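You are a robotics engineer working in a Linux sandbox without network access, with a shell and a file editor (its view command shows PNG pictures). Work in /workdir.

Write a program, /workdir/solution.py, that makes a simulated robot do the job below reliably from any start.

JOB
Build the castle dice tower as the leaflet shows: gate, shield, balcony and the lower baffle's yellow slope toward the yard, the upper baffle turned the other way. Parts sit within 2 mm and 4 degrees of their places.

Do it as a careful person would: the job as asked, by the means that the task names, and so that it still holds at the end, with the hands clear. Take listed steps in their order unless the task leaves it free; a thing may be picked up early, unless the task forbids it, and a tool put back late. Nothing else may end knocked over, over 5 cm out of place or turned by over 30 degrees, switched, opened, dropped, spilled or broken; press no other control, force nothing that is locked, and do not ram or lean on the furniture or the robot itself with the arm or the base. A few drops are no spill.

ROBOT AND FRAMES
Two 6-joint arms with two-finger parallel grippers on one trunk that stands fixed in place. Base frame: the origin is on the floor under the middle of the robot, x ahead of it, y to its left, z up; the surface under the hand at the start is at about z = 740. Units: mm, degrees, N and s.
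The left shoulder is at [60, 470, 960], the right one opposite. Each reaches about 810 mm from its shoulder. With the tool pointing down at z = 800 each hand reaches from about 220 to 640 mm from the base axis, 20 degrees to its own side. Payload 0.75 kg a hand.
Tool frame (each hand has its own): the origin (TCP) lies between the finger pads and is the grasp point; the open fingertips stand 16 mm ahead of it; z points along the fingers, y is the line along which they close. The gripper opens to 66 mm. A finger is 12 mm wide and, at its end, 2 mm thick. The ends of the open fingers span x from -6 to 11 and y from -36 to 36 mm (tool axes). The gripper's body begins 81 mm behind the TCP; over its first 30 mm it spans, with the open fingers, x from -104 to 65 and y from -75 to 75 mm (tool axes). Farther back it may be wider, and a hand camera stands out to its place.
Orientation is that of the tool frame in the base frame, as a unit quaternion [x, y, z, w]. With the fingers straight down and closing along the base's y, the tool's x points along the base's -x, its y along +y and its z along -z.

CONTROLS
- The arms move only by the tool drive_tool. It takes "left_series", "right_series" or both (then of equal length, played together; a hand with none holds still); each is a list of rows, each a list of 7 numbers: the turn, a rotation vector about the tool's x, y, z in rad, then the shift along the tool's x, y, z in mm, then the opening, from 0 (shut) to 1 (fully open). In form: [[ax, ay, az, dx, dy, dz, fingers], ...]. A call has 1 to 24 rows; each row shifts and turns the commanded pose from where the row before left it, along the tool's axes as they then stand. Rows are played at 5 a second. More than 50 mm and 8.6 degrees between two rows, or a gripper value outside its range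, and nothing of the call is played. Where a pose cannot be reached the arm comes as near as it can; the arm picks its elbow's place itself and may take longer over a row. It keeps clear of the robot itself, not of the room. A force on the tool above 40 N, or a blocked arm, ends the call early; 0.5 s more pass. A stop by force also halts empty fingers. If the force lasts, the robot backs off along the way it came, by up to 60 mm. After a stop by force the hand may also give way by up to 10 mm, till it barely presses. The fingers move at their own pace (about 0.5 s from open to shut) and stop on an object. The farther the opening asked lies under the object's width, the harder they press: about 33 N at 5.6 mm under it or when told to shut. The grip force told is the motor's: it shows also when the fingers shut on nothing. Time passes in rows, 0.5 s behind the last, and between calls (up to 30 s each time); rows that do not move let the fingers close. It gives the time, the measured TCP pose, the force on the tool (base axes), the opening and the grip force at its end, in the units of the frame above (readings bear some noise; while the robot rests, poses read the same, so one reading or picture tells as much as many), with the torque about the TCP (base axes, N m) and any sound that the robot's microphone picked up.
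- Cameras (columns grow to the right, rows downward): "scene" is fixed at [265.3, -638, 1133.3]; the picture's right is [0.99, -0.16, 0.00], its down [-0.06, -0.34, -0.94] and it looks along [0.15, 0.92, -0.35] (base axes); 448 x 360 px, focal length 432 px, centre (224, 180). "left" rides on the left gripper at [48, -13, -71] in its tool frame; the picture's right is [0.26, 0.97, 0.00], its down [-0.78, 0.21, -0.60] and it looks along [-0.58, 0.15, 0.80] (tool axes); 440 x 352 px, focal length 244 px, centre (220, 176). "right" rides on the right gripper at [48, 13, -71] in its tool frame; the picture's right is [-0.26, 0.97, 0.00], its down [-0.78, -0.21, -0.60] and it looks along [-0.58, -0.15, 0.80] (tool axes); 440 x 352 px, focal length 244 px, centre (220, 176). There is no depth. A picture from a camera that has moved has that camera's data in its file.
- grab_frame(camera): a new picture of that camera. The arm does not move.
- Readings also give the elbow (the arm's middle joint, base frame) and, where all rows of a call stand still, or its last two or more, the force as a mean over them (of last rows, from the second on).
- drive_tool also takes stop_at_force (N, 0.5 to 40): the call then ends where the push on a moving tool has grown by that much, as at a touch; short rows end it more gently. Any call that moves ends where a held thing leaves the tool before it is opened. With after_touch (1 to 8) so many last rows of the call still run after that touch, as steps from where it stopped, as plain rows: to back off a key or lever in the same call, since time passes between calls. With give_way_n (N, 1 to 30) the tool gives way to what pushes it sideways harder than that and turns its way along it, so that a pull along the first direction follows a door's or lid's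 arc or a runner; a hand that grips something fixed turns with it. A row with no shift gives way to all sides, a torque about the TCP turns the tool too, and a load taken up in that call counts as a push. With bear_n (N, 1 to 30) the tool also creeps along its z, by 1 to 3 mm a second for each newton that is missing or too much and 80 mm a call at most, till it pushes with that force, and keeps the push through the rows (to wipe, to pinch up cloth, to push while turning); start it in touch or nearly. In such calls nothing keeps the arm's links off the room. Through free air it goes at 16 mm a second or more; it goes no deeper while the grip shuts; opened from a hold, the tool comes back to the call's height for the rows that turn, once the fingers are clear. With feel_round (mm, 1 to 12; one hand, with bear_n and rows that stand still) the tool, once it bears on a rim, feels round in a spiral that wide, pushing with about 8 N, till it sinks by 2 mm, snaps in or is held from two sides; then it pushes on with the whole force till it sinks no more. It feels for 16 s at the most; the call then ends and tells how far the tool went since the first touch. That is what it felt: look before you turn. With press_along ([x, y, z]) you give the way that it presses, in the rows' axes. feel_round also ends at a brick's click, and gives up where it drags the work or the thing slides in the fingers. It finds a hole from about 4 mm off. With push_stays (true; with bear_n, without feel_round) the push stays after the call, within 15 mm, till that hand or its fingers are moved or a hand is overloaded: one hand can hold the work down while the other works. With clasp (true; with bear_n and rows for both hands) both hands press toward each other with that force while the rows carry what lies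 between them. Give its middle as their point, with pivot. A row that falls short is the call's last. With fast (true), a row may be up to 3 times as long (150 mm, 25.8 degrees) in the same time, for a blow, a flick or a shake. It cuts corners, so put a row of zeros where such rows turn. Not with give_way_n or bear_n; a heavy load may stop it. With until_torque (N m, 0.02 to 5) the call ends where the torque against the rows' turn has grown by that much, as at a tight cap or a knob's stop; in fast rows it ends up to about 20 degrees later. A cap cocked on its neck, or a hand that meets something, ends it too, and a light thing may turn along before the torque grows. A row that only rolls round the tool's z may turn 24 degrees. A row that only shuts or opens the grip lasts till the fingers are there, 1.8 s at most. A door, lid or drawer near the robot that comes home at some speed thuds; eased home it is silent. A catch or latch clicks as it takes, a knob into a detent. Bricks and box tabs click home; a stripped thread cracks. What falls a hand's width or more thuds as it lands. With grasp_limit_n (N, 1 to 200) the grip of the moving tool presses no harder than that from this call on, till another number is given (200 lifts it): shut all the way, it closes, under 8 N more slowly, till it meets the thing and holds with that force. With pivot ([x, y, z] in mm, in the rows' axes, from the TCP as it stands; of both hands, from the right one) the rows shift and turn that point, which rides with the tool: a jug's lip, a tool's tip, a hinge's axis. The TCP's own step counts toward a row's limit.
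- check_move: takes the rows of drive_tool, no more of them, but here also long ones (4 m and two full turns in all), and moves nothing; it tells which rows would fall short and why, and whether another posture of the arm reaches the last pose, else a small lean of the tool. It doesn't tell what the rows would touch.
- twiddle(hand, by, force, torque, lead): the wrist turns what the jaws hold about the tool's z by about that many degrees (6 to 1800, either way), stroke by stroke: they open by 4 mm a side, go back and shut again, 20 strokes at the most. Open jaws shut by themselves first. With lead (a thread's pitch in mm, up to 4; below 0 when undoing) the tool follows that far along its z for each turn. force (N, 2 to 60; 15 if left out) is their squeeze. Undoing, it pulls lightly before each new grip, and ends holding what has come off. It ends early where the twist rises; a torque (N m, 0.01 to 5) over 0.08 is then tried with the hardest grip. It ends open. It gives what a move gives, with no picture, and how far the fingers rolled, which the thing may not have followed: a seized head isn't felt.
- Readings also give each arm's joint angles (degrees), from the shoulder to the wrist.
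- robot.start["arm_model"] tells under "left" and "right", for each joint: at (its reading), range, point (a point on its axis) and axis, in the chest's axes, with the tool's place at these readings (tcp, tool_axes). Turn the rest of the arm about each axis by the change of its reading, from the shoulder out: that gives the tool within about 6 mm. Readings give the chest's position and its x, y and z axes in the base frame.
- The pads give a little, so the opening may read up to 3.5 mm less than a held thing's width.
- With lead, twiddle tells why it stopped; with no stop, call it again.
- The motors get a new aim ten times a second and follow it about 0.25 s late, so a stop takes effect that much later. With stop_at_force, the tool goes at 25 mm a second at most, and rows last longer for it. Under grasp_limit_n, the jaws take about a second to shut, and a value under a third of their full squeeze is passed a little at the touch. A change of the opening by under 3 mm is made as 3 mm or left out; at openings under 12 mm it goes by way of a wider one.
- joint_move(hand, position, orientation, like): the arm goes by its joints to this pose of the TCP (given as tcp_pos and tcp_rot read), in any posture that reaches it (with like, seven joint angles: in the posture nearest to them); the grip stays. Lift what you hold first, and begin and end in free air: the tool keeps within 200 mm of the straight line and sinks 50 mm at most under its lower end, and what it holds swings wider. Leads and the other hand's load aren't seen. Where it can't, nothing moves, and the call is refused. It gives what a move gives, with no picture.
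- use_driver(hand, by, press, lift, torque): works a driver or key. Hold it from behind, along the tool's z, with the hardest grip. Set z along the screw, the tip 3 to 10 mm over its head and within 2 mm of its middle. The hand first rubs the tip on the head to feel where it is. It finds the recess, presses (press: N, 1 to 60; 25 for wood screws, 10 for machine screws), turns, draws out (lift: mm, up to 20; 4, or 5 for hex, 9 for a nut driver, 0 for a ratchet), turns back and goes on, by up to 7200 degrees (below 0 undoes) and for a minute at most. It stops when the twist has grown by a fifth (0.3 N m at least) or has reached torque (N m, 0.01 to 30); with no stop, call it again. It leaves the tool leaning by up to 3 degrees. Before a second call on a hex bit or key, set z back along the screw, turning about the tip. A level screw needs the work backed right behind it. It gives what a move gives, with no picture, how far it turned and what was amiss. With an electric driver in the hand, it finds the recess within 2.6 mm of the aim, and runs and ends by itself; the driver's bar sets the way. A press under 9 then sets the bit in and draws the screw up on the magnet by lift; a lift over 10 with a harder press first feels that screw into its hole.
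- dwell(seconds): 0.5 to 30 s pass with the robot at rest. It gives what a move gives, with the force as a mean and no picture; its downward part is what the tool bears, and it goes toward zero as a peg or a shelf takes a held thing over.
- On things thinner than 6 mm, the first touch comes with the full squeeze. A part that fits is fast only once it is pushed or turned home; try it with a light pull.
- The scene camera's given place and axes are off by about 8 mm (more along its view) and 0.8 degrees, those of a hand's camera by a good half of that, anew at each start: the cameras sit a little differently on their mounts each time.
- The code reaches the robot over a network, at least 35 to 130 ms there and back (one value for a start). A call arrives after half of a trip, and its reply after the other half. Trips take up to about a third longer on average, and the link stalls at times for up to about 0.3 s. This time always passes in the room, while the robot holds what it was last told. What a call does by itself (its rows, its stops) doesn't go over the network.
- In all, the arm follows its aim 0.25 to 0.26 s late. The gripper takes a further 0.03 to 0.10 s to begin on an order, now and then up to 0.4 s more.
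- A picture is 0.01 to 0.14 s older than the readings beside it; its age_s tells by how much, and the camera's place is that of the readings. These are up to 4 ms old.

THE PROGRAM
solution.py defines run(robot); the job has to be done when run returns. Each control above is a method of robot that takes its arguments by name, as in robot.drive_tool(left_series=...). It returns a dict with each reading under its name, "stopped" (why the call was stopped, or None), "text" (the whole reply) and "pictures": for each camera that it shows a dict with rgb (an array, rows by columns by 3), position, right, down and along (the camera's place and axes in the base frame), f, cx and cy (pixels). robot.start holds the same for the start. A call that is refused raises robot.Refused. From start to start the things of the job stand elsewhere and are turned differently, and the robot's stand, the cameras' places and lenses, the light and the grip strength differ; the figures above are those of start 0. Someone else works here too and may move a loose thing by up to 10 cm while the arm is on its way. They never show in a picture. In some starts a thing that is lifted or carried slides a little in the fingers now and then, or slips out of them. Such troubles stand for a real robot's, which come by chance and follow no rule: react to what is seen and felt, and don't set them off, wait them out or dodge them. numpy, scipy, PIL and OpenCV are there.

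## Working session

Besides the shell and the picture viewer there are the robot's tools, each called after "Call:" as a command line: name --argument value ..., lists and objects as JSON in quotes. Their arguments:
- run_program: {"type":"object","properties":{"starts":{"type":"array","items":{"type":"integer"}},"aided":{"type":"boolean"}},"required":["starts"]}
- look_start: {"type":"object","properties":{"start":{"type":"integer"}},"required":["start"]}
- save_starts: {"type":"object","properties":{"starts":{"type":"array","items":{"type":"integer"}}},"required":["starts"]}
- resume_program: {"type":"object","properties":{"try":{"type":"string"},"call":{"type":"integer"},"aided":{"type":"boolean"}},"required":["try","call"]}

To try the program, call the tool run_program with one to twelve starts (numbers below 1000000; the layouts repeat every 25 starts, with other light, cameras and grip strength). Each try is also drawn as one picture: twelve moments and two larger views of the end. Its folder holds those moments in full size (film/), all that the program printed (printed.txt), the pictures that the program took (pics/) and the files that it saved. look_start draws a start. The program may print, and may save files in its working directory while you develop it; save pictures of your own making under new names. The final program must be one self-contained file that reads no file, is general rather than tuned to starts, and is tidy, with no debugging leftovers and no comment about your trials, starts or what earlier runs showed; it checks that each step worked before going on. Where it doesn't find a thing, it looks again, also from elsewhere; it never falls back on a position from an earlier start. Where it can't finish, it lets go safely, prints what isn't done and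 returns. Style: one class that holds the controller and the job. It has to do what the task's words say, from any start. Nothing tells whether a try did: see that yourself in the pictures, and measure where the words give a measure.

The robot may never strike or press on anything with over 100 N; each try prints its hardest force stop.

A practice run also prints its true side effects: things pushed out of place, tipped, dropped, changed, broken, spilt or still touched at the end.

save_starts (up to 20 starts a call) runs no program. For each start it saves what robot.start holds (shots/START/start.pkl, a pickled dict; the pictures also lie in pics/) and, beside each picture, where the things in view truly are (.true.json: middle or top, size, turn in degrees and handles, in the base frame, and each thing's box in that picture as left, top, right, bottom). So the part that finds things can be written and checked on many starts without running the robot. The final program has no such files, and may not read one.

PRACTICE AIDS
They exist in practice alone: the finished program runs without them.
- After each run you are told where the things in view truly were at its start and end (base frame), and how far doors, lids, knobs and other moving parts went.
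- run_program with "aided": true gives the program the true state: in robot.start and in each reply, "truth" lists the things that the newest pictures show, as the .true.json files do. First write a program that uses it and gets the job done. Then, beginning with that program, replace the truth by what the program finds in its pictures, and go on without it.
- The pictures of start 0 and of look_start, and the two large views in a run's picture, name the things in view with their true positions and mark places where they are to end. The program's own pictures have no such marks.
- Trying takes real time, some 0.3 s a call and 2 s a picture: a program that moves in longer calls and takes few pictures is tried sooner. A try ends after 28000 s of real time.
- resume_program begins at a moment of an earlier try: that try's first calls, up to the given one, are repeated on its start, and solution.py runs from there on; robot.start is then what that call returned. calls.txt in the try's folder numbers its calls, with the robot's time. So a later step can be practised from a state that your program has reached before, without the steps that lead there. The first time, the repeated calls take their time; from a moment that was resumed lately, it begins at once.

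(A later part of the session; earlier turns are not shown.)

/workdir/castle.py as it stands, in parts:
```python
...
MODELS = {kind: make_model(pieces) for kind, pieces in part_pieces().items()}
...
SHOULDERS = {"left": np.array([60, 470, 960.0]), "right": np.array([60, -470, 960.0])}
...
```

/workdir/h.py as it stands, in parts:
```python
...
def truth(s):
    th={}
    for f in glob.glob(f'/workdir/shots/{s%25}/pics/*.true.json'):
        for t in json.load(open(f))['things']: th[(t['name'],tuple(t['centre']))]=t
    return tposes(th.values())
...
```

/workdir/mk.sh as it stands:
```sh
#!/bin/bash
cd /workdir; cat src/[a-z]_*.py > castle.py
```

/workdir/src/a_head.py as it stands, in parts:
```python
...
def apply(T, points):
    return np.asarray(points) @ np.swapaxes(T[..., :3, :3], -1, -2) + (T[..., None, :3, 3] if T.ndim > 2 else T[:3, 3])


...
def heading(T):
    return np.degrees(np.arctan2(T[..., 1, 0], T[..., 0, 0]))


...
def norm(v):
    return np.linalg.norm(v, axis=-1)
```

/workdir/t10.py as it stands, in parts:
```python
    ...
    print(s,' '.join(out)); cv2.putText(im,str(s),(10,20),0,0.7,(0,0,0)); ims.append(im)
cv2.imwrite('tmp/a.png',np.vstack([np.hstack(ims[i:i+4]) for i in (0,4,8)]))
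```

```bash
cd /workdir && cat src/e_est.py
```

```text
# ---------------------------------------------------------------- the controller and the job

ARM_DOUBT = np.r_[1, 0.8, 0.8, 2, 2, 2.5, 0, 0.3, 0.4, 0, 0.3, 0, 6, 2, 2, 0.15, 0.15, 0.1, 1, 1, 1, 0.4, 0.4, 0.4]
ON_TABLE = np.array([1, 1, 0.003, 0.002, 0.002, 0.3])
STOCK = dict(yard=1, ramp=1, gate=1, baffle=2, shield=1, balcony=1, crown=1, turret=1)
CELL, MAP_LOW, MAP_HIGH = 5, (100, -800), (1200, 800)
SLOTS = 20
# The leaflet's steps after the courtyard, each with its place in the courtyard's frame.
STEPS = [("ramp", shift(0, 32.2, 14)), ("gate", shift(0, 32.2, 14)), ("baffle", shift(0, 32.2, 54)),
         ("shield", shift(0, 32.2, 70)), ("baffle", shift(0, 32.2, 98) @ turn("z", 180)), ("balcony", shift(0, 32.2, 114)),
         ("crown", shift(0, 32.2, 142)), ("turret", shift(21, 59.2, 164.5))]
# Friction makes a joint trail its aim by about this much when it rises or falls, and move in jerks of about JERK.
LAG = np.array([[-0.15, -0.45, -0.45, 0.1, -0.2, -0.35], [0.15, 1.6, 0.2, 0.5, 0.45, 0.1]])
JERK = np.array([0.07, 0.12, 0.1, 0.15, 0.17, 0.2])
BACK_OFF = 55


class Trouble(Exception):
    """A step didn't work; the scene has to be looked at again."""


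class Castle:
    def __init__(self, robot):
        self.robot = robot
        self.arms = {side: Bag(side=side, slot=slice(24 * k, 24 * k + 24), errors=np.zeros(24), mount=nominal_mount(side),
                               lag=LAG.copy(), opening=66, held=None, table=None, parked=False)
                     for k, side in enumerate(SHOULDERS)}
        self.cov = np.diag(np.r_[ARM_DOUBT, ARM_DOUBT, np.zeros(6 * SLOTS)] ** 2)
        self.bodies, self.pictures = [], []
        self.backdrop = self.headroom = self.site = None
        self.read(robot.start)

    # ------------------------------------------------------------ estimating

    def camera(self, pic, errors=None):
        return true_tool(pic.arm.side, pic.q, pic.arm.errors if errors is None else errors) @ pic.arm.mount

    def add_body(self, kind, T, doubt):
        first = min(set(range(48, len(self.cov), 6)) - {body.slot.start for body in self.bodies})
        body = Bag(kind=kind, members=[(MODELS[kind], np.eye(4))], slot=slice(first, first + 6))
        self.bodies.append(body)
        self.reset(body, T, doubt)
        return body

    def forget(self, body):
        self.bodies = [other for other in self.bodies if other is not body]

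    def reset(self, body, T, doubt):
        """Gives a body a new pose; pictures taken so far say nothing more about it."""
        body.T, body.since = T, len(self.pictures)
        self.cov[body.slot], self.cov[:, body.slot] = 0, 0
        self.loosen(body, doubt)

    def loosen(self, body, doubt):
        """Admits that a body may have moved by so much along and about the base's axes."""
        axes = np.kron(np.eye(2), body.T[:3, :3])
        self.cov[body.slot, body.slot] += axes.T @ np.diag(np.square(doubt)) @ axes

    def scenery(self, pic, but=None):
        """The other bodies as the picture's camera should see them."""
        view = inverse(self.camera(pic))
        pic.up = view[:3, 2]
        return [(m, view @ body.T @ place) for body in self.bodies if body is not but for m, place in body.members]

    def hidden_from(self, pic, body):
        """Pixels where something else stands before a body."""
        distance = norm(apply(inverse(self.camera(pic)) @ body.T, body.members[-1][0].centre))
        return pic.hand_mask | covered(pic, [(m, T) for m, T in self.scenery(pic, body) if norm(apply(T, m.centre)) < distance], 3)

    def measure(self, pic, body, top=9, hidden=None):
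        """Fits a body, or its topmost members, to a picture. The verdict is "found", "absent" or "unseen"."""
        arm, T = pic.arm, inverse(self.camera(pic)) @ body.T
        members = body.members[-top:]
        centre = apply(members[-1][1], members[-1][0].centre)
        distance = norm(apply(T, centre))
        m = Bag(verdict="unseen", H=np.zeros((6, len(self.cov))))
        if distance > 520 or apply(T, centre)[2] < 0.5 * distance:
            return m
        m.H[:, arm.slot] = untwist(inverse(self.camera(pic, arm.errors + 0.01 * np.eye(24)) @ T) @ body.T).T / 0.01
        m.H[:, body.slot] = np.eye(6)
        shake = untwist(inverse(T) @ twist(np.diag([0.25, 0.25, 0.25, 0.06, 0.06, 0.06])) @ T)
        m.noise = shake.T @ shake + np.diag(np.square([0.15, 0.15, 0.3, 0.3, 0.3, 0.15])) * (distance / 130) ** 2
        m.doubt = m.H @ self.cov @ m.H.T

        hidden = self.hidden_from(pic, body) if hidden is None else hidden
        reach = min(45, 3 * np.sqrt(np.linalg.eigvalsh(m.doubt[:3, :3])[-1]) * pic.f / distance)
        reach *= reach > 6
        match = paint_match(pic, [(model, T @ place) for model, place in members], hidden, reach)
        if match.visible < max(100, (0.5 if reach else 0.15) * match.area):
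            return m
        if match.score < 0.3 * match.visible:
            m.verdict = "absent"
            return m
        others = pic.hand + self.scenery(pic, body) + [(model, T @ place) for model, place in body.members[:-top]]
        m.fit = fit(pic, members, slid(pic, T, centre, match.shift), others, 2 * (m.doubt + m.noise))
        if m.fit:
            m.match = paint_match(pic, [(model, m.fit.T @ place) for model, place in members], hidden)
            m.offset = untwist(inverse(T) @ m.fit.T)
            m.verdict = "found" if m.fit.quality > 0.25 and m.match.score > 0.5 * m.match.visible else "absent"
        return m

    def absorb(self, m):
        """Kalman update of arms and bodies from one fit."""
        damping = np.linalg.inv(np.eye(6) + m.fit.info @ m.noise)
        info, pull = damping @ m.fit.info, damping @ (m.fit.pull + m.fit.info @ m.offset)
        gain = self.cov @ m.H.T @ np.linalg.inv(np.eye(6) + info @ m.doubt)
        change = gain @ pull
        self.cov -= gain @ info @ m.H @ self.cov
        self.cov = (self.cov + self.cov.T) / 2
        for arm in self.arms.values():
            arm.errors = arm.errors + change[arm.slot]
        for body in self.bodies:
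            body.T = body.T @ twist(change[body.slot])

    def observe(self, pic, body, top=9):
        m = self.measure(pic, body, top)
        if m.verdict == "found":
            self.absorb(m)
        return m.verdict

    def observe_all(self, pic):
        view = inverse(self.camera(pic))
        return [(body, self.observe(pic, body)) for body in sorted(self.bodies, key=lambda body: norm((view @ body.T)[:2, 3]))]

    # ------------------------------------------------------------ finding the parts

    def ground(self, pic, pixels, height=0):
        """Where the pixels' rays come down to this height over the table."""
        camera = self.camera(pic)
        ray = rays(pic, pixels) @ camera[:3, :3].T
        return camera[:3, 3] + ray * (TABLE_Z + height - camera[2, 3]) / np.minimum(ray[..., 2:], -1e-3)

    def blobs(self, pic):
        """Patches on the table that nothing known explains, and the mask of what is explained."""
        hidden = pic.hand_mask | covered(pic, self.scenery(pic), 9)
        places = self.ground(pic, grid((0, 0), pic.size, 1))
        if self.backdrop is not None:
            hidden |= on_map(self.backdrop, places) > 0
        solid = cv2.morphologyEx(((pic.odds[GREEN] < 0.5) & ~hidden).astype(np.uint8), cv2.MORPH_CLOSE, np.ones((3, 3), np.uint8))
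        count, labels, stats, middles = cv2.connectedComponentsWithStats(solid)
        found = []
        for k in range(1, count):
            mask, centre = labels == k, self.ground(pic, middles[k], 15)
            distance = norm(centre - self.camera(pic)[:3, 3])
            area = stats[k, cv2.CC_STAT_AREA] * (distance / pic.f) ** 2
            if np.ptp(places[mask], axis=0).max() > 300 or not (200 < centre[0] < 860 and abs(centre[1]) < 680):
                hidden |= mask
            elif area > 180 and distance < 480:
                found.append(Bag(mask=mask, centre=centre, distance=distance, area=area))
        return sorted(found, key=lambda blob: blob.distance), hidden

    def identify(self, pic, blob, hidden, kinds):
        """Tries each kind of part in each heading on a blob and adds the one that explains it."""
        view, pixels = inverse(self.camera(pic)), blob.mask.sum()
        paints = pic.odds[:, blob.mask].mean(1)
        guesses = []
        for kind in kinds:
            model = MODELS[kind]
            if paints[np.unique(model.paint)].sum() < 0.55 or not 0.15 < blob.area / (4 * model.half[:2].prod()) < 3.5:
                continue
            for yaw in range(0, 1 if kind == "turret" else 360, 12):
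                T = shift(*blob.centre[:2], TABLE_Z) @ turn("z", yaw) @ shift(*-model.centre[:2])
                match = paint_match(pic, [(model, view @ T)], hidden, 0.5 * model.half.max() * pic.f / blob.distance)
                if match.visible > 0.6 * match.area:
                    centre = apply(T, model.centre)
                    moved = self.ground(pic, project(pic, apply(view, centre)) + match.shift, centre[2] - TABLE_Z)
                    guesses.append((match.score - 0.3 * (match.area - match.visible), kind, yaw, pose(moved - centre) @ T))
        tried, best = [], None
        for score, kind, yaw, T in sorted(guesses, key=lambda guess: -guess[0]):
            if score < 0.3 * pixels or len(tried) == 5:
                break
            if any(kind == other and abs(wrap(yaw - angle)) < 30 for other, angle in tried):
                continue
            tried.append((kind, yaw))
            body = self.add_body(kind, T, ON_TABLE * [3, 3, 1, 1, 1, 16])
            m = self.measure(pic, body, hidden=hidden)
            self.forget(body)
            if m.verdict == "found" and m.match.visible > 0.7 * m.match.area and m.match.score > 0.6 * max(pixels, m.match.visible):
                merit = m.match.score / pixels + m.fit.quality
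                if m.fit.quality > 0.33 and (best is None or merit > best[0]):
                    best = merit, kind, T, m
        if best is None:
            return None
        _, kind, T, m = best
        body = self.add_body(kind, T, ON_TABLE * 40)
        m.doubt = m.H @ self.cov @ m.H.T
        self.absorb(m)
        body.since = next(k for k, other in enumerate(self.pictures) if other is pic)
        return body

    def discover(self, pic, kinds):
        blobs, hidden = self.blobs(pic)
        for blob in blobs:
            if covered(pic, self.scenery(pic), 5)[blob.mask].mean() < 0.3:
                self.identify(pic, blob, hidden, kinds)

    def review(self, body, kinds):
        """Weighs kind and front of a body over its best pictures; gives the lead over the runner-up and the support."""
        shots = []
        for pic in self.pictures[body.since:]:
            view, hidden = inverse(self.camera(pic)), self.hidden_from(pic, body)
            shots.append((paint_match(pic, [(MODELS[body.kind], view @ body.T)], hidden).visible, pic, view, hidden))
        shots = [shot for shot in sorted(shots, key=lambda shot: -shot[0])[:6] if shot[0] > 0]
        ranking = []
        for kind in kinds:
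            if abs(MODELS[kind].half[0] - MODELS[body.kind].half[0]) < 4:
                for yaw in range(0, 1 if kind == "turret" else 360, 90):
                    T = body.T @ turn("z", yaw)
                    ranking.append((sum(paint_match(pic, [(MODELS[kind], view @ T)], hidden, 1).score
                                        for _, pic, view, hidden in shots), kind, yaw))
        ranking.sort(reverse=True)
        score, body.kind, yaw = ranking[0]
        body.members, body.T = [(MODELS[body.kind], np.eye(4))], body.T @ turn("z", yaw)
        if yaw:
            self.loosen(body, ON_TABLE * 3)
        body.lead = score - (ranking[1][0] if len(ranking) > 1 else 0)
        body.support = score / max(1, sum(shot[0] for shot in shots))

    def map_table(self):
        """Where the table is bare in the pictures, and where the leaflet and other big things stand."""
        cells = grid(MAP_LOW, MAP_HIGH, CELL)
        points = np.concatenate([cells, np.full(cells.shape[:2] + (1,), TABLE_Z)], -1)
        green, seen = np.zeros(cells.shape[:2]), np.zeros(cells.shape[:2])
        for pic in self.pictures:
            local = apply(inverse(self.camera(pic)), points)
            at = np.where(local[..., 2:] > 20, project(pic, local), -9).astype(np.float32)
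            clear = cv2.remap((~pic.hand_mask).astype(np.uint8), at[..., 0], at[..., 1], cv2.INTER_NEAREST)
            green += clear * (cv2.remap(pic.odds[GREEN], at[..., 0], at[..., 1], cv2.INTER_LINEAR) > 0.7)
            seen += clear
        bare = (green > 0.25 * seen).astype(np.uint8)
        bare = cv2.morphologyEx(bare, cv2.MORPH_OPEN, np.ones((3, 3), np.uint8))
        count, labels, stats, _ = cv2.connectedComponentsWithStats(bare)
        table = labels == 1 + stats[1:, cv2.CC_STAT_AREA].argmax()
        for body in self.bodies:
            model = MODELS[body.kind]
            table |= (np.abs(apply(inverse(body.T), points) - model.centre)[..., :2] < model.half[:2] + 12).all(-1)
        backdrop = cv2.morphologyEx((~table).astype(np.uint8), cv2.MORPH_OPEN, np.ones((27, 27), np.uint8))
        self.backdrop = cv2.dilate(backdrop, np.ones((7, 7), np.uint8)) & ~table
        self.room = CELL * cv2.distanceTransform(1 - self.backdrop, cv2.DIST_L2, 5)
        tall = self.backdrop & (seen > 0) & (cells[..., 0] > 560)
        self.headroom = CELL * cv2.distanceTransform(1 - tall, cv2.DIST_L2, 5)

    def loose(self, kind=None):
        return [body for body in self.bodies if kind in (None, body.kind) and len(body.members) == 1]

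    def take_stock(self, new):
        """Finds the parts in the pictures so far; gives the kinds still missing."""
        missing = list(STOCK)
        for pictures in (new, self.pictures):
            for pic in pictures:
                if pictures is new:
                    self.observe_all(pic)
                self.discover(pic, missing)
            for body in self.bodies:
                body.since = 0
                self.review(body, STOCK)
            for kind, count in STOCK.items():
                for k, body in enumerate(sorted(self.loose(kind), key=lambda body: -body.support)):
                    if k >= count or body.support < 0.5:
                        self.forget(body)
            self.map_table()
            missing = [kind for kind, count in STOCK.items() if len(self.loose(kind)) < count]
            if not missing:
                break
        return missing
```

```bash
cd /workdir && cat src/f_move.py; cat h.py; cat t12.py; cat solution.py
```

```text
    # ------------------------------------------------------------ moving

    def note(self, text):
        print(f"{self.clock:6.1f} s  {text}")

    def read(self, reply):
        self.clock = reply["clock"]
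        for side, arm in self.arms.items():
            arm.reading = pose(reply[side + "_tcp_pos"], Rotation.from_quat(reply[side + "_tcp_rot"]).as_matrix())
            arm.q, arm.gap = joints_for(side, arm.reading), reply[side + "_finger_gap"]
            arm.angles = reply[side + "_joint angles"]

    def tool(self, arm, q=None):
        return true_tool(arm.side, arm.q if q is None else q, arm.errors)

    def take_aim(self, arm):
        """Makes the arm's commanded pose known: the rows of drive_tool count from it."""
        arm.aim = arm.reading
        self.read(self.robot.joint_move(hand=arm.side, position=arm.aim[:3, 3].tolist(), like=list(arm.angles),
                                        orientation=Rotation.from_matrix(arm.aim[:3, :3]).as_quat().tolist()))

    def play(self, arm, aims):
        rows = []
        for aim in aims:
            step = untwist(inverse(arm.aim) @ aim)
            count = int(max(norm(step[:3]) / 48, norm(step[3:]) / 8.4)) + 1
            for between in [arm.aim @ twist(step * k / count) for k in range(1, count)] + [aim]:
                d, arm.aim = untwist(inverse(arm.aim) @ between), between
                rows.append([*np.radians(d[3:]).tolist(), *d[:3].tolist(), arm.opening / 66])
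        arm.parked = False
        for first in range(0, len(rows), 24):
            reply = self.robot.drive_tool(**{arm.side + "_series": rows[first:first + 24]})
            self.read(reply)
            if reply["stopped"]:
                arm.aim = None
            if arm.held and arm.gap < arm.held.gap - max(2, 0.2 * arm.held.gap):
                raise Trouble(f"the {arm.held.kind} slipped out of the {arm.side} hand")
            if reply["stopped"]:
                raise Trouble(f"the {arm.side} arm was stopped: {reply['stopped']}")

    def set_fingers(self, arm, opening):
        if opening != arm.opening:
            arm.opening = opening
            self.play(arm, [arm.aim] * 3)

    def follow(self, arm, path):
        """Takes the joints through these readings, one a row, aiming ahead by their friction."""
        path = np.where(np.abs(path - arm.q).max(0) > 0.5 * JERK, path, arm.q)
        lag, way, aims = arm.q - joints_for(arm.side, arm.aim), np.zeros(6), []
        for before, q in zip([arm.q, *path], path):
            way = np.where(np.abs(q - before) > 0.002, np.sign(q - before), way)
            aims.append(q - np.select([way > 0, way < 0], arm.lag, lag))
        self.play(arm, links(arm.side, aims)[2])
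        arm.lag += 0.5 * np.array([way > 0, way < 0]) * np.clip(arm.q - path[-1], -0.6, 0.6)
        arm.lag = np.clip(arm.lag, LAG - 1.2, LAG + 1.2)

    def glide(self, arm, T, step=9):
        """Moves the tool along a short straight line."""
        start = self.tool(arm)
        d = untwist(inverse(start) @ T)
        shares = np.linspace(0, 1, int(max(norm(d[:3]) / step, norm(d[3:]) / 4)) + 2)[1:, None]
        path = readings_for(arm.side, start @ twist(d * shares), arm.errors)
        if not within_limits(path, -3).all():
            raise Trouble(f"the {arm.side} arm can't follow a straight line here")
        self.follow(arm, path)

    def settle(self, arm, T, point, slack, tries):
        """Nudges single joints until the frame `point` of the tool is within the slack of its place at T."""
        for attempt in range(tries + 1):
            now = self.tool(arm) @ point
            motion = untwist(inverse(now) @ self.tool(arm, arm.q + 0.01 * np.eye(6)) @ point).T / 0.01
            error = untwist(inverse(now) @ T @ point)
            # Misses are counted across the shoulder's arc, along which the tool goes down.
            across = np.eye(6)
            across[:2, 2] = -motion[:2, 1] / motion[2, 1]
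            motion, error = across @ motion / slack[:, None], across @ error / slack
            if norm(error) < 1 + 0.06 * attempt or attempt == tries:
                return norm(error)
            options = []
            for used in map(np.array, itertools.product((False, True), repeat=6)):
                d = used * np.linalg.solve((motion * used).T @ (motion * used) + np.eye(6), (motion * used).T @ error)
                if used.any() and (np.abs(d) > 0.5 * JERK)[used].all():
                    options.append((norm(error - motion @ d) ** 2 + 0.5 * ((motion * JERK * used) ** 2).sum(), d))
            if not options:
                return norm(error)
            self.follow(arm, arm.q + min(options, key=lambda option: option[0])[1][None])

    # ------------------------------------------------------------ keeping clear

    def obstacles(self, *but):
        return [(m, body.T @ place) for body in self.bodies if not any(body is other for other in but) for m, place in body.members]

    def clearance(self, arm, q, gap, obstacles, held=None):
        """Least room round arm, hand and held part at each of the postures q."""
        balls = hand_points(gap)
        if held:
            balls = np.vstack([balls, np.c_[apply(held.T, SKINS[held.kind]), np.full(len(SKINS[held.kind]), 3)]])
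        elbow, wrist, _ = links(arm.side, q)
        forearm = np.linspace(wrist[:, :3, 3], elbow[:, :3, 3], 9, axis=1)
        points = np.concatenate([apply(self.tool(arm, q), balls[:, :3]), forearm], 1)
        radii = np.r_[balls[:, 3], np.full(9, 52)] + np.zeros(points.shape[:2])
        height = points[..., 2] - TABLE_Z
        room = height - radii
        if self.headroom is not None:
            leaning = points - np.clip(height - radii, 0, 270)[..., None] * [0.3, 0, 0]
            room = np.minimum(room, np.maximum(on_map(self.headroom, leaning), height - 275) - radii - 4)
        for model, T in obstacles:
            near = norm(points - apply(T, model.centre)) < norm(model.half) + radii + 20
            room[near] = np.minimum(room[near], distance_to(model, apply(inverse(T), points[near])) - radii[near])
        return room.min(1)

    def can_take(self, arm, poses, gap, obstacles, held=None):
        q = readings_for(arm.side, poses, arm.errors)
        return bool(within_limits(q, 4).all()) and self.clearance(arm, q, gap, obstacles, held).min() > 0

    def steps_between(self, arm, a, b):
        tools = links(arm.side, np.linspace(a, b, 5))[2]
        steps = untwist(inverse(tools[:-1]) @ tools[1:])
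        return max(norm(steps[:, :3]).sum() / 32, norm(steps[:, 3:]).sum() / 6.5)

    def route(self, arm, goal):
        """Postures to pass on a short clear way to the posture goal."""
        obstacles = self.obstacles()
        ends = np.array([arm.q, goal])
        tools = links(arm.side, ends)[2]
        inward = np.stack([-np.cos(np.radians(ends[:, 0])), -np.sin(np.radians(ends[:, 0])), [0, 0]], -1)
        nodes = [joints_for(arm.side, pose(inward * pull + [0, 0, rise]) @ tools)
                 for rise in (25, 50, 100, 160, 230) for pull in (0, 70, 170)]
        nodes += [joints_for(arm.side, self.over_table(arm, reach, ends[:, 0], z)) * [1, 1, 1, 1, 1, 0] + ends * [0, 0, 0, 0, 0, 1]
                  for reach, z in ((330, 900), (330, 1040), (480, 1030))]
        nodes = np.vstack(nodes)
        nodes = nodes[within_limits(nodes)]
        nodes = np.vstack([ends, nodes[self.clearance(arm, nodes, arm.gap, obstacles, arm.held) > 8]])
        room = np.minimum(self.clearance(arm, nodes, arm.gap, obstacles, arm.held) - 2, 10)
        places = links(arm.side, nodes)[2][:, :3, 3]
        lengths = norm(places[:, None] - places) + 1.5 * np.abs(nodes[:, None] - nodes).max(-1) + 50
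        queue, done = [(0, 0, [0])], set()
        while queue:
            _, length, path = heapq.heappop(queue)
            here = path[-1]
            if here in done:
                continue
            if here:
                a, b = nodes[path[-2]], nodes[here]
                count = int(3 * self.steps_between(arm, a, b)) + 2
                need = np.minimum(np.minimum(room[path[-2]] + 1.5 * np.arange(count), room[here] + 1.5 * np.arange(count)[::-1]), 10)
                if (self.clearance(arm, np.linspace(a, b, count), arm.gap, obstacles, arm.held) < need).any():
                    continue
            if here == 1:
                return nodes[path[1:]]
            done.add(here)
            for k in set(range(len(nodes))) - done:
                heapq.heappush(queue, (length + lengths[here, k] + lengths[k, 1] * (k != 1), length + lengths[here, k], path + [k]))
        raise Trouble(f"no clear way for the {arm.side} arm")

    def over_table(self, arm, reach, swing, z):
        """Tool pose pointing down, so far from the shoulder and in this direction."""
        return shift(*SHOULDERS[arm.side][:2], z) @ turn("z", swing) @ shift(x=reach) @ DOWN

    def travel(self, arm, T):
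        for other in self.arms.values():
            if other is not arm:
                self.park(other)
        self.go(arm, T)

    def go(self, arm, T):
        goal = readings_for(arm.side, T, arm.errors)
        if not within_limits(goal, -3):
            raise Trouble(f"out of the {arm.side} arm's reach")
        for q in self.route(arm, goal):
            self.follow(arm, np.linspace(arm.q, q, int(self.steps_between(arm, arm.q, q)) + 2)[1:])

    def park(self, arm):
        if not arm.parked:
            self.go(arm, self.over_table(arm, 300, -4 * np.sign(SHOULDERS[arm.side][1]), 960))
            arm.parked = True

    # ------------------------------------------------------------ looking

    def snap(self, arm):
        shot = self.robot.grab_frame(camera=arm.side)["pictures"][arm.side]
        return Bag(arm=arm, q=arm.q, gap=arm.gap, shot=shot)

    def develop(self, pic):
        vars(pic).update(vars(make_picture(pic.shot, pic.arm.table)))
        pic.up = inverse(self.camera(pic))[:3, 2]
        pic.hand = finger_scene(pic.arm.mount, pic.gap)
        if pic.arm.held:
            self.follow_held(pic)
            pic.hand.append((MODELS[pic.arm.held.kind], inverse(pic.arm.mount) @ pic.arm.held.T))
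        pic.hand_mask = covered(pic, pic.hand)
        self.pictures.append(pic)
        return pic

    def look(self, arm):
        return self.develop(self.snap(arm))

    def follow_held(self, pic):
        """Finds how the held part sits in the fingers; it may have slid along them."""
        arm, held = pic.arm, pic.arm.held
        members, T = [(MODELS[held.kind], np.eye(4))], inverse(arm.mount) @ held.T
        others, best = pic.hand + self.scenery(pic), None
        for doubt in ((0.7, 0.5, 0.7, 0.6, 1, 0.6), (3, 0.8, 3, 1, 4, 1), (7, 1, 7, 2, 10, 2)):
            spread = untwist(inverse(held.T) @ twist(np.diag(doubt)) @ held.T)
            found = fit(pic, members, T, others, spread.T @ spread)
            if found and (best is None or found.quality > best.quality + 0.03):
                best = found
        held.quality = best.quality if best else 0
        if held.quality > 0.25:
            held.T = arm.mount @ best.T

    def viewpoints(self, wanted, count):
        """Tool poses from which the cameras best see the wanted cells of the table (which they discount)."""
        cells = grid(MAP_LOW, MAP_HIGH, CELL)[::4, ::4]
        points = np.concatenate([cells, np.full(cells.shape[:2] + (1,), TABLE_Z + 15)], -1)
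        options, obstacles = [], self.obstacles()
        for arm in self.arms.values():
            shot = self.robot.start["pictures"][arm.side]
            lens = make_picture(shot, 0)
            blind = np.pad(covered(lens, finger_scene(arm.mount, 66)), 1, constant_values=True)
            free = cv2.distanceTransform((~blind).astype(np.uint8), cv2.DIST_L2, 3)
            for reach, swing, z in itertools.product((250, 310, 370, 430, 490), range(0, 73, 8), (940, 1000)):
                T = self.over_table(arm, reach, -swing * np.sign(SHOULDERS[arm.side][1]), z)
                if T[0, 3] > 205 and self.can_take(arm, np.array([T, shift(z=-20) @ T]), 66, obstacles):
                    local = apply(inverse(T @ arm.mount), points)
                    at = np.where(local[..., 2:] > 20, project(lens, local), -9).astype(np.float32)
                    border = cv2.remap(free, at[..., 0], at[..., 1], cv2.INTER_NEAREST) * norm(local) / lens.f
                    options.append((arm, T, np.clip((border - 25) / 25, 0, 1) * np.clip((480 - norm(local)) / 200, 0, 1)))
        chosen = []
        for _ in range(count):
            arm, T, sees = options.pop(int(np.argmax([(sees * wanted).sum() for _, _, sees in options])))
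            wanted *= 1 - 0.85 * sees
            chosen.append((arm, T))
        return sorted(chosen, key=lambda view: (view[0].side, -abs(view[1][1, 3])))

    def survey(self):
        """Looks over the table until all parts are found; the first pictures also calibrate the cameras."""
        x, y = np.moveaxis(grid(MAP_LOW, MAP_HIGH, CELL)[::4, ::4], -1, 0)
        wanted = ((x > 220) & (x < 780) & (np.abs(y) < 580)) * np.where(np.abs(y) < 420, 1, 0.5)
        for count in (14, 6, 6, 6):
            raw = []
            for arm, T in self.viewpoints(wanted, count):
                self.travel(arm, T)
                raw.append(self.snap(arm))
            for arm in self.arms.values():
                if arm.table is None:
                    shots = [pic.shot for pic in raw if pic.arm is arm] + [self.robot.start["pictures"][arm.side]]
                    arm.table = table_colour(shots)
                    brightest = dict(shots[0], rgb=np.max([shot["rgb"] for shot in shots], 0))
                    arm.mount = find_mount(make_picture(brightest, arm.table), arm.side, arm.gap)
            missing = self.take_stock([self.develop(pic) for pic in raw])
            if not missing:
                return
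            self.note(f"still looking for: {', '.join(missing)}")
import os
os.environ['OMP_NUM_THREADS']=os.environ['OPENBLAS_NUM_THREADS']='1'
import pickle,json,glob,time,sys
import castle as C
from castle import *
cv2.setNumThreads(1)
np.set_printoptions(suppress=True,precision=2,linewidth=200)
NAME={'castle courtyard':'yard','beige ramp':'ramp','gate storey':'gate','baffle floor':'baffle','shield storey':'shield','balcony storey':'balcony','battlements':'crown','red roofed turret':'turret'}
def tposes(things):
    out=[]
    for t in things:
        if t['name'] in NAME:
            n=NAME[t['name']]
            out.append((n,shift(*t['centre'][:2],t['foot_top_z'][0])@turn('z',t['yaw'])@shift(y=4.5*(n=='balcony'))))
    return out
def truth(s):
    th={}
    for f in glob.glob(f'/workdir/shots/{s%25}/pics/*.true.json'):
        for t in json.load(open(f))['things']: th[(t['name'],tuple(t['centre']))]=t
    return tposes(th.values())
def draw(pic,scene,wanted,scale=3,pad=14,gamma=0.75):
    e=outline(pic,scene,wanted)
    im=(255*(np.asarray(pic.rgb)[:,:,::-1]/255.)**gamma).astype(np.uint8)
    im=cv2.resize(im,None,fx=scale,fy=scale,interpolation=cv2.INTER_CUBIC)
    for u in (e.pixel+0.5)*scale-0.5: cv2.circle(im,(int(round(u[0]*4)),int(round(u[1]*4))),4,(255,0,255),-1,cv2.LINE_AA,2)
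    if pad is not None and len(e.pixel):
        lo=np.maximum((e.pixel.min(0)-pad)*scale,0).astype(int); hi=((e.pixel.max(0)+pad)*scale).astype(int)
        im=im[lo[1]:hi[1],lo[0]:hi[0]]
    return cv2.rotate(im,cv2.ROTATE_180)
from vis import tile
def load(s,run='008'):
    L=pickle.load(open(f'/workdir/runs/{run}_start{s}/log.pkl','rb')); c=Castle(Bag(start=None)); pics=[]
    for side,arm in c.arms.items():
        ls=[l for l in L if l['cam']==side]
        arm.table=table_colour([l['pic'] for l in ls])
        top=dict(ls[0]['pic'],rgb=np.max([l['pic']['rgb'] for l in ls],0))
        arm.mount=find_mount(make_picture(top,arm.table),side,66)
        for l in ls:
            pic=make_picture(l['pic'],arm.table); pic.arm=arm; pic.rgb=l['pic']['rgb']; r=l['read']
            pic.q=joints_for(side,pose(r[side+'_tcp_pos'],Rotation.from_quat(r[side+'_tcp_rot']).as_matrix()))
            pic.hand=[(FINGERS[k],inverse(arm.mount)@shift(y=k*33)) for k in(1,-1)]; pic.hand_mask=covered(pic,pic.hand)
            pics.append(pic)
    return c,pics
from h import *
maps=[]
for s in map(int,sys.argv[1:]):
    c,pics=load(s); c.pictures=pics; t0=time.time()
    miss=c.take_stock(); t1=time.time(); out=[]
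    if miss: print('first miss',miss); miss=c.take_stock()
    for b in c.bodies:
        n,T=min(truth(s),key=lambda t:norm(t[1][:2,3]-b.T[:2,3]))
        dy=wrap(heading(b.T)-heading(T))*(n!='turret'); d=norm(T[:2,3]-b.T[:2,3])
        out.append(f"{'!!'+n if n!=b.kind or abs(dy)>5 else ''}{b.kind[:4]} {d:.0f}/{dy:.0f} l{b.lead:.0f} s{b.support:.2f}")
    print(s,'%.0fs'%(t1-t0),miss,' | '.join(out),flush=True)
    im=np.dstack([np.minimum(c.room,255),np.minimum(c.headroom*4,255),c.backdrop*128]).astype(np.uint8)
    for b in c.bodies: cv2.circle(im,tuple(((b.T[:2,3]-MAP_LOW)/CELL).astype(int)),5,(0,0,255),1)
    cv2.imwrite(f'tmp/map{s}.png',im[::-1])
import sys,json,glob,os; sys.path.insert(0,'/workdir')
from dev import *
def run(robot):
    x=X(robot); s=int(os.getcwd().split('start')[-1])%25
    th={}
    for f in glob.glob(f'/workdir/shots/{s}/pics/*.true.json'):
        for t in json.load(open(f))['things']:
            if t['name']!='leaflet': th[(t['name'],tuple(t['centre']))]=t
    def polar(h,r,az,z):
        az=az if h=='left' else -az
        return SH[h]*[1,1,0]+rz(az)@[r,0,z],rz(az)@DOWN
    for h in('left','right'): x.travel(h,*polar(h,320,5,950))
    for h in('left','right'):
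        for r,az in((320,5),(320,-30),(320,-62),(490,-60),(500,-37),(500,-14),(490,8)):
            x.travel(h,*polar(h,r,az,950)); x.grab(h,'survey')
        for t in th.values():
            c=np.array(t['centre'],float)
            if (c[1]>0)!=(h=='left'): continue
            d=c-SH[h]; r=np.hypot(*d[:2]); az=np.degrees(np.arctan2(d[1],d[0])); best=None
            for yaw in ((t['yaw']+90,t['yaw']-90) if r<540 else ())+(az,):
                if abs((yaw-az+180)%360-180)>95: continue
                for lean in(0,10,20,30):
                    p,R=x.view(h,c,210 if 'court' in t['name'] else 165,yaw,lean)
                    if best is None and ok(h,p,R) and p[2]>830: best=p,R
            if best: x.travel(h,*best); x.grab(h,t['name'])
        x.travel(h,*polar(h,320,5,950))
    x.save()
```

```bash
cd /workdir && ls . tmp runs shots | head -150; cat show.py sheet.py; cat dev.py
```

```text
.:
__pycache__
ba.py
castle.py
crop.py
dev.py
fing.py
h.py
mk.sh
pics
runs
shapes.py
sheet.py
shots
show.py
solution.py
src
start0
t1.py
t10.py
t11.py
t12.py
t2.py
t3.py
t4.py
t5.py
t6.py
t7.py
t8.py
t9.py
tmp
vis.py

runs:
002_start1
003_start0
004_start0
005_start0
006_start0
007_start0
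008_start0
008_start1
008_start10
008_start11
008_start2
008_start3
008_start4
008_start5
008_start6
008_start7
008_start8
008_start9

shots:
0
1
10
11
2
3
4
5
6
7
8
9

tmp:
a.png
b.png
ba.pkl
cams4.pkl
cols0.pkl
cols6.pkl
eye0.pkl
map0.png
map1.png
map10.png
map11.png
map2.png
map3.png
map4.png
map5.png
map6.png
map7.png
map8.png
map9.png
mask0.pkl
o1
o2
import sys, cv2, numpy as np
# usage: show.py out scale cols files...
out=sys.argv[1]; s=float(sys.argv[2]); cols=int(sys.argv[3])
ims=[cv2.imread(f) for f in sys.argv[4:]]
H=max(i.shape[0] for i in ims); W=max(i.shape[1] for i in ims)
ims=[cv2.resize(cv2.copyMakeBorder(i,0,H-i.shape[0],0,W-i.shape[1],cv2.BORDER_CONSTANT),None,fx=s,fy=s,interpolation=cv2.INTER_CUBIC) for i in ims]
while len(ims)%cols: ims.append(np.zeros_like(ims[0]))
cv2.imwrite(out,np.vstack([np.hstack(ims[i:i+cols]) for i in range(0,len(ims),cols)]))
import sys,pickle,cv2,numpy as np
# sheet.py log out scale cols idx...
L=pickle.load(open(sys.argv[1],'rb')); s=float(sys.argv[3]); cols=int(sys.argv[4])
idx=[]
for a in sys.argv[5:]:
    if '-' in a: i,j=a.split('-'); idx+=list(range(int(i),int(j)+1))
    else: idx.append(int(a))
ims=[]
for i in idx:
    im=cv2.rotate(L[i]['pic']['rgb'][:,:,::-1].copy(),cv2.ROTATE_180)
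    im=cv2.resize(im,None,fx=s,fy=s,interpolation=cv2.INTER_CUBIC)
    cv2.putText(im,f"{i} {L[i]['tag']}",(5,15),0,0.45,(0,255,255),1); ims.append(im)
while len(ims)%cols: ims.append(np.zeros_like(ims[0]))
cv2.imwrite(sys.argv[2],np.vstack([np.hstack(ims[i:i+cols]) for i in range(0,len(ims),cols)]))
import numpy as np, pickle
from scipy.spatial.transform import Rotation as Rot
DOWN=np.diag([-1.,1,-1])
SH={'left':np.array([60,470,960.]),'right':np.array([60,-470,960.])}
L1,L2,L3,OFF=305.9,300.,199.7,np.radians(11.31)
def rz(a): return Rot.from_euler('z',a,degrees=True).as_matrix()
def ry(a): return Rot.from_euler('y',a,degrees=True).as_matrix()
def rx(a): return Rot.from_euler('x',a,degrees=True).as_matrix()
def ik(h,p,R):
    w=p-L3*R[:,2]-SH[h]; r=np.hypot(w[0],w[1]); d=np.hypot(r,w[2])
    if d>L1+L2-0.5: return None
    az=np.arctan2(w[1],w[0])
    up=np.arctan2(r,w[2])-np.arccos((L1*L1+d*d-L2*L2)/(2*L1*d))
    fore=np.arctan2(r-L1*np.sin(up),w[2]-L1*np.cos(up))
    M=(rz(np.degrees(az))@ry(np.degrees(fore))).T@R
    q5=np.arctan2(M[1,2],M[0,2]); q6=np.arccos(M[2,2]); q7=np.arctan2(M[2,1],-M[2,0])
    return np.degrees([az,up-OFF,fore-up+OFF,q5,q6,q7])
def ok(h,p,R,m=3):
    q=ik(h,p,R)
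    return q is not None and -104+m<q[1]<70-m and 20<q[2]<178-m and abs(q[3])<120 and 12<q[4]<126-m and abs(q[5])<175-m
CAMP={'left':np.array([48,-13,-71.]),'right':np.array([48,13,-71.])}
ALONG={'left':np.array([-0.577,0.1525,0.8025]),'right':np.array([-0.577,-0.1525,0.8025])}
BODY=np.array([[x,y,z] for x in(-104,65) for y in(-75,75) for z in(-81,-111)]+[[x,y,16] for x in(-6,11) for y in(-36,36)]+[[65,0,-55]],float)
class X:
    def __init__(s,robot):
        s.r=robot; s.last=robot.start; s.log=[]
        s.op={'left':1,'right':1}
    def pose(s,h):
        return np.array(s.last[h+'_tcp_pos'],float), Rot.from_quat(s.last[h+'_tcp_rot']).as_matrix()
    def path(s,h,poses,verbose=True,**k):
        p0,R0=s.pose(h); rows=[]
        for p,R in poses:
            rv=Rot.from_matrix(R0.T@R).as_rotvec()
            n=int(max(1,np.ceil(np.linalg.norm(p-p0)/35),np.ceil(np.degrees(np.linalg.norm(rv))/8)))
            Rc=R0
            for i in range(n):
                rows.append([float(v) for v in [*(rv/n),*(Rc.T@(p-p0)/n),s.op[h]]]); Rc=Rc@Rot.from_rotvec(rv/n).as_matrix()
            p0,R0=p,R
        for i in range(0,len(rows),24):
            s.last=s.r.drive_tool(**{h+'_series':rows[i:i+24]},**k)
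            if s.last['stopped']: break
        q,Q=s.pose(h)
        if verbose: print(h,'cmd',np.round(p,1),'err',np.round(q-p,1),np.round(np.degrees(Rot.from_matrix(Q@R.T).as_rotvec()),2),s.last['stopped'],s.last['clock'],s.last[h+'_wrist_force'])
    def move(s,h,p,R,**k): s.path(h,[(np.array(p,float),R)],**k)
    def travel(s,h,p,R,zsafe=880):
        p0,R0=s.pose(h); q0=ik(h,p0,R0); q1=ik(h,p,R)
        if q0 is None:
            j=s.last[h+'_joint angles']; sg=-1 if h=='left' else 1
            q0=np.array([sg*j[0],j[1],j[3],-sg*-j[4],j[5],sg*j[6]])
        n=int(max(2,np.abs(q1-q0).max()/6))
        poses=[]
        for i in range(1,n+1):
            pp,RR=fk(h,q0+(q1-q0)*i/n)
            if i<n:
                low=(BODY@RR.T+pp)[:,2].min()
                pp=pp+[0,0,max(0,805-low)]
            poses.append((pp,RR))
        s.path(h,poses)
    def view(s,h,target,d,az,lean,roll=0):
        R=rz(az)@ry(-lean)@rx(roll)@DOWN
        cp=np.array(target)-d*(R@ALONG[h])
        return cp-R@CAMP[h],R
    def grab(s,h,tag=None):
        o=s.r.grab_frame(camera=h); s.log.append(dict(tag=tag,cam=h,pic=o['pictures'][h],truth=o.get('truth'),read={k:v for k,v in s.last.items() if k not in('pictures','text','truth')})); return o
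    def save(s): pickle.dump(s.log,open('log.pkl','wb'))
def fk(h,q):
    az,q2,q4,q5,q6,q7=q; up=np.radians(q2)+OFF; fore=np.radians(q2+q4)
    w=rz(az)@np.array([L1*np.sin(up)+L2*np.sin(fore),0,L1*np.cos(up)+L2*np.cos(fore)])+SH[h]
    R=rz(az)@ry(q2+q4)@rz(q5)@ry(q6)@rz(q7)
    return w+L3*R[:,2],R
```

View /workdir/start0/pics/000_scene.png

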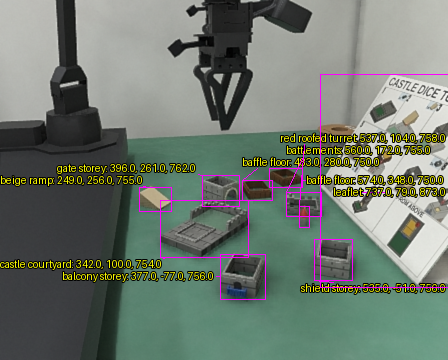

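```bash
cd /workdir && ./mk.sh && cat > t13.py <<'E'
from h import *
for s in range(12):
    T=truth(s); out=[]
    for n,t in T:
        d=[norm(t[:2,3]-SHOULDERS[k][:2]) for k in SHOULDERS]
        out.append(f"{n[:4]} {t[0,3]:.0f},{t[1,3]:.0f},{heading(t):.0f}({min(d):.0f})")
    print(s,' '.join(sorted(out)))
im=np.full((3*330,4*480,3),255,np.uint8)
for s in range(12):
    o=np.array([(s%4)*480+240,(s//4)*330+330+30])
    P=lambda p:(o+np.c_[-p[:,1],-p[:,0]]*0.4).astype(np.int32)
    for k in SHOULDERS:
        a=np.linspace(0,2*np.pi,200)
        for r,c in((545,(200,200,200)),(590,(150,150,255))):
            p=SHOULDERS[k][:2]+r*np.c_[np.cos(a),np.sin(a)]; p=p[(p[:,0]>150)&(abs(p[:,1])<590)]
            for u in P(p): cv2.circle(im,tuple(u),1,c,-1)
    for n,t in truth(s):
        m=MODELS[n]; c=apply(t,m.centre+m.half*[[-1,-1,0],[1,-1,0],[1,1,0],[-1,1,0]])
        cv2.polylines(im,[P(c)],True,(0,0,0),1,cv2.LINE_AA); cv2.line(im,*map(tuple,P(c[:2])),(0,0,255),2)
        cv2.putText(im,n[:4],tuple(P(c).mean(0).astype(int)+[-12,-16]),0,0.4,(200,0,0),1,cv2.LINE_AA)
    cv2.putText(im,str(s),tuple(o+[-230,-330]),0,0.7,(0,0,0),2)
cv2.imwrite('tmp/a.png',im)
E
python t13.py
```

```text
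0 baff 483,280,2(464) baff 574,348,16(528) balc 379,-73,-26(509) crow 560,172,74(582) gate 396,261,37(396) ramp 249,256,52(286) shie 535,-51,153(633) turr 537,104,-86(601) yard 342,100,135(465)
1 baff 403,-18,-65(567) baff 481,272,-175(465) balc 472,-229,147(477) crow 599,240,-39(586) gate 379,315,161(355) ramp 378,162,161(443) shie 294,45,171(485) turr 493,-29,-90(618) yard 556,75,100(634)
2 baff 631,91,166(685) baff 747,347,10(698) balc 472,-109,169(548) crow 616,-72,-151(684) gate 462,241,37(463) ramp 600,255,-43(581) shie 299,-49,16(484) turr 660,-210,-23(654) yard 480,55,70(590)
3 baff 506,362,-65(459) baff 610,-13,-88(715) balc 374,-156,113(444) crow 631,-209,180(628) gate 468,265,-49(457) ramp 571,122,-114(618) shie 503,-38,106(619) turr 487,-189,-50(511) yard 402,89,-60(512)
4 baff 449,-74,88(555) baff 644,237,88(629) balc 594,-227,82(586) crow 561,-56,163(650) gate 478,212,88(491) ramp 589,313,-98(552) shie 407,-207,111(435) turr 446,30,38(585) yard 356,58,174(507)
5 baff 487,389,138(435) baff 607,410,126(550) balc 502,-145,57(549) crow 440,24,7(586) gate 287,242,-134(322) ramp 329,141,69(425) shie 422,-75,-178(536) turr 322,-101,145(453) yard 561,202,-72(568)
6 baff 339,9,48(539) baff 523,77,-37(607) balc 438,-367,11(392) crow 553,-354,11(506) gate 564,226,51(560) ramp 504,-258,-62(492) shie 306,-138,-154(413) turr 593,-72,-77(665) yard 494,-113,175(562)
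7 baff 571,390,31(517) baff 615,-88,-103(674) balc 519,-148,-109(561) crow 421,139,157(490) gate 519,236,45(515) ramp 347,-110,-6(460) shie 556,-260,-82(539) turr 434,41,-32(569) yard 567,51,-75(658)
8 baff 403,53,51(540) baff 634,235,105(620) balc 435,-222,-121(449) crow 578,-203,180(583) gate 615,319,-84(575) ramp 449,301,-66(424) shie 429,-74,-20(541) turr 644,-151,-65(665) yard 590,18,70(697)
9 baff 585,304,173(551) baff 725,309,-61(684) balc 597,-190,-130(606) crow 554,18,158(670) gate 425,228,177(438) ramp 567,435,-144(508) shie 444,-17,-72(594) turr 433,-95,-179(529) yard 569,176,94(588)
10 baff 491,268,142(476) baff 516,142,69(562) balc 576,-241,-78(565) crow 644,-52,-4(718) gate 361,34,144(530) ramp 666,122,-117(699) shie 363,144,-63(445) turr 368,-228,72(392) yard 462,-94,-99(550)
11 baff 349,463,-60(289) baff 589,396,98(534) balc 320,133,142(425) crow 481,194,67(503) gate 601,77,-178(669) ramp 535,528,-174(479) shie 423,-131,-103(497) turr 437,72,86(548) yard 400,321,-73(371)
```

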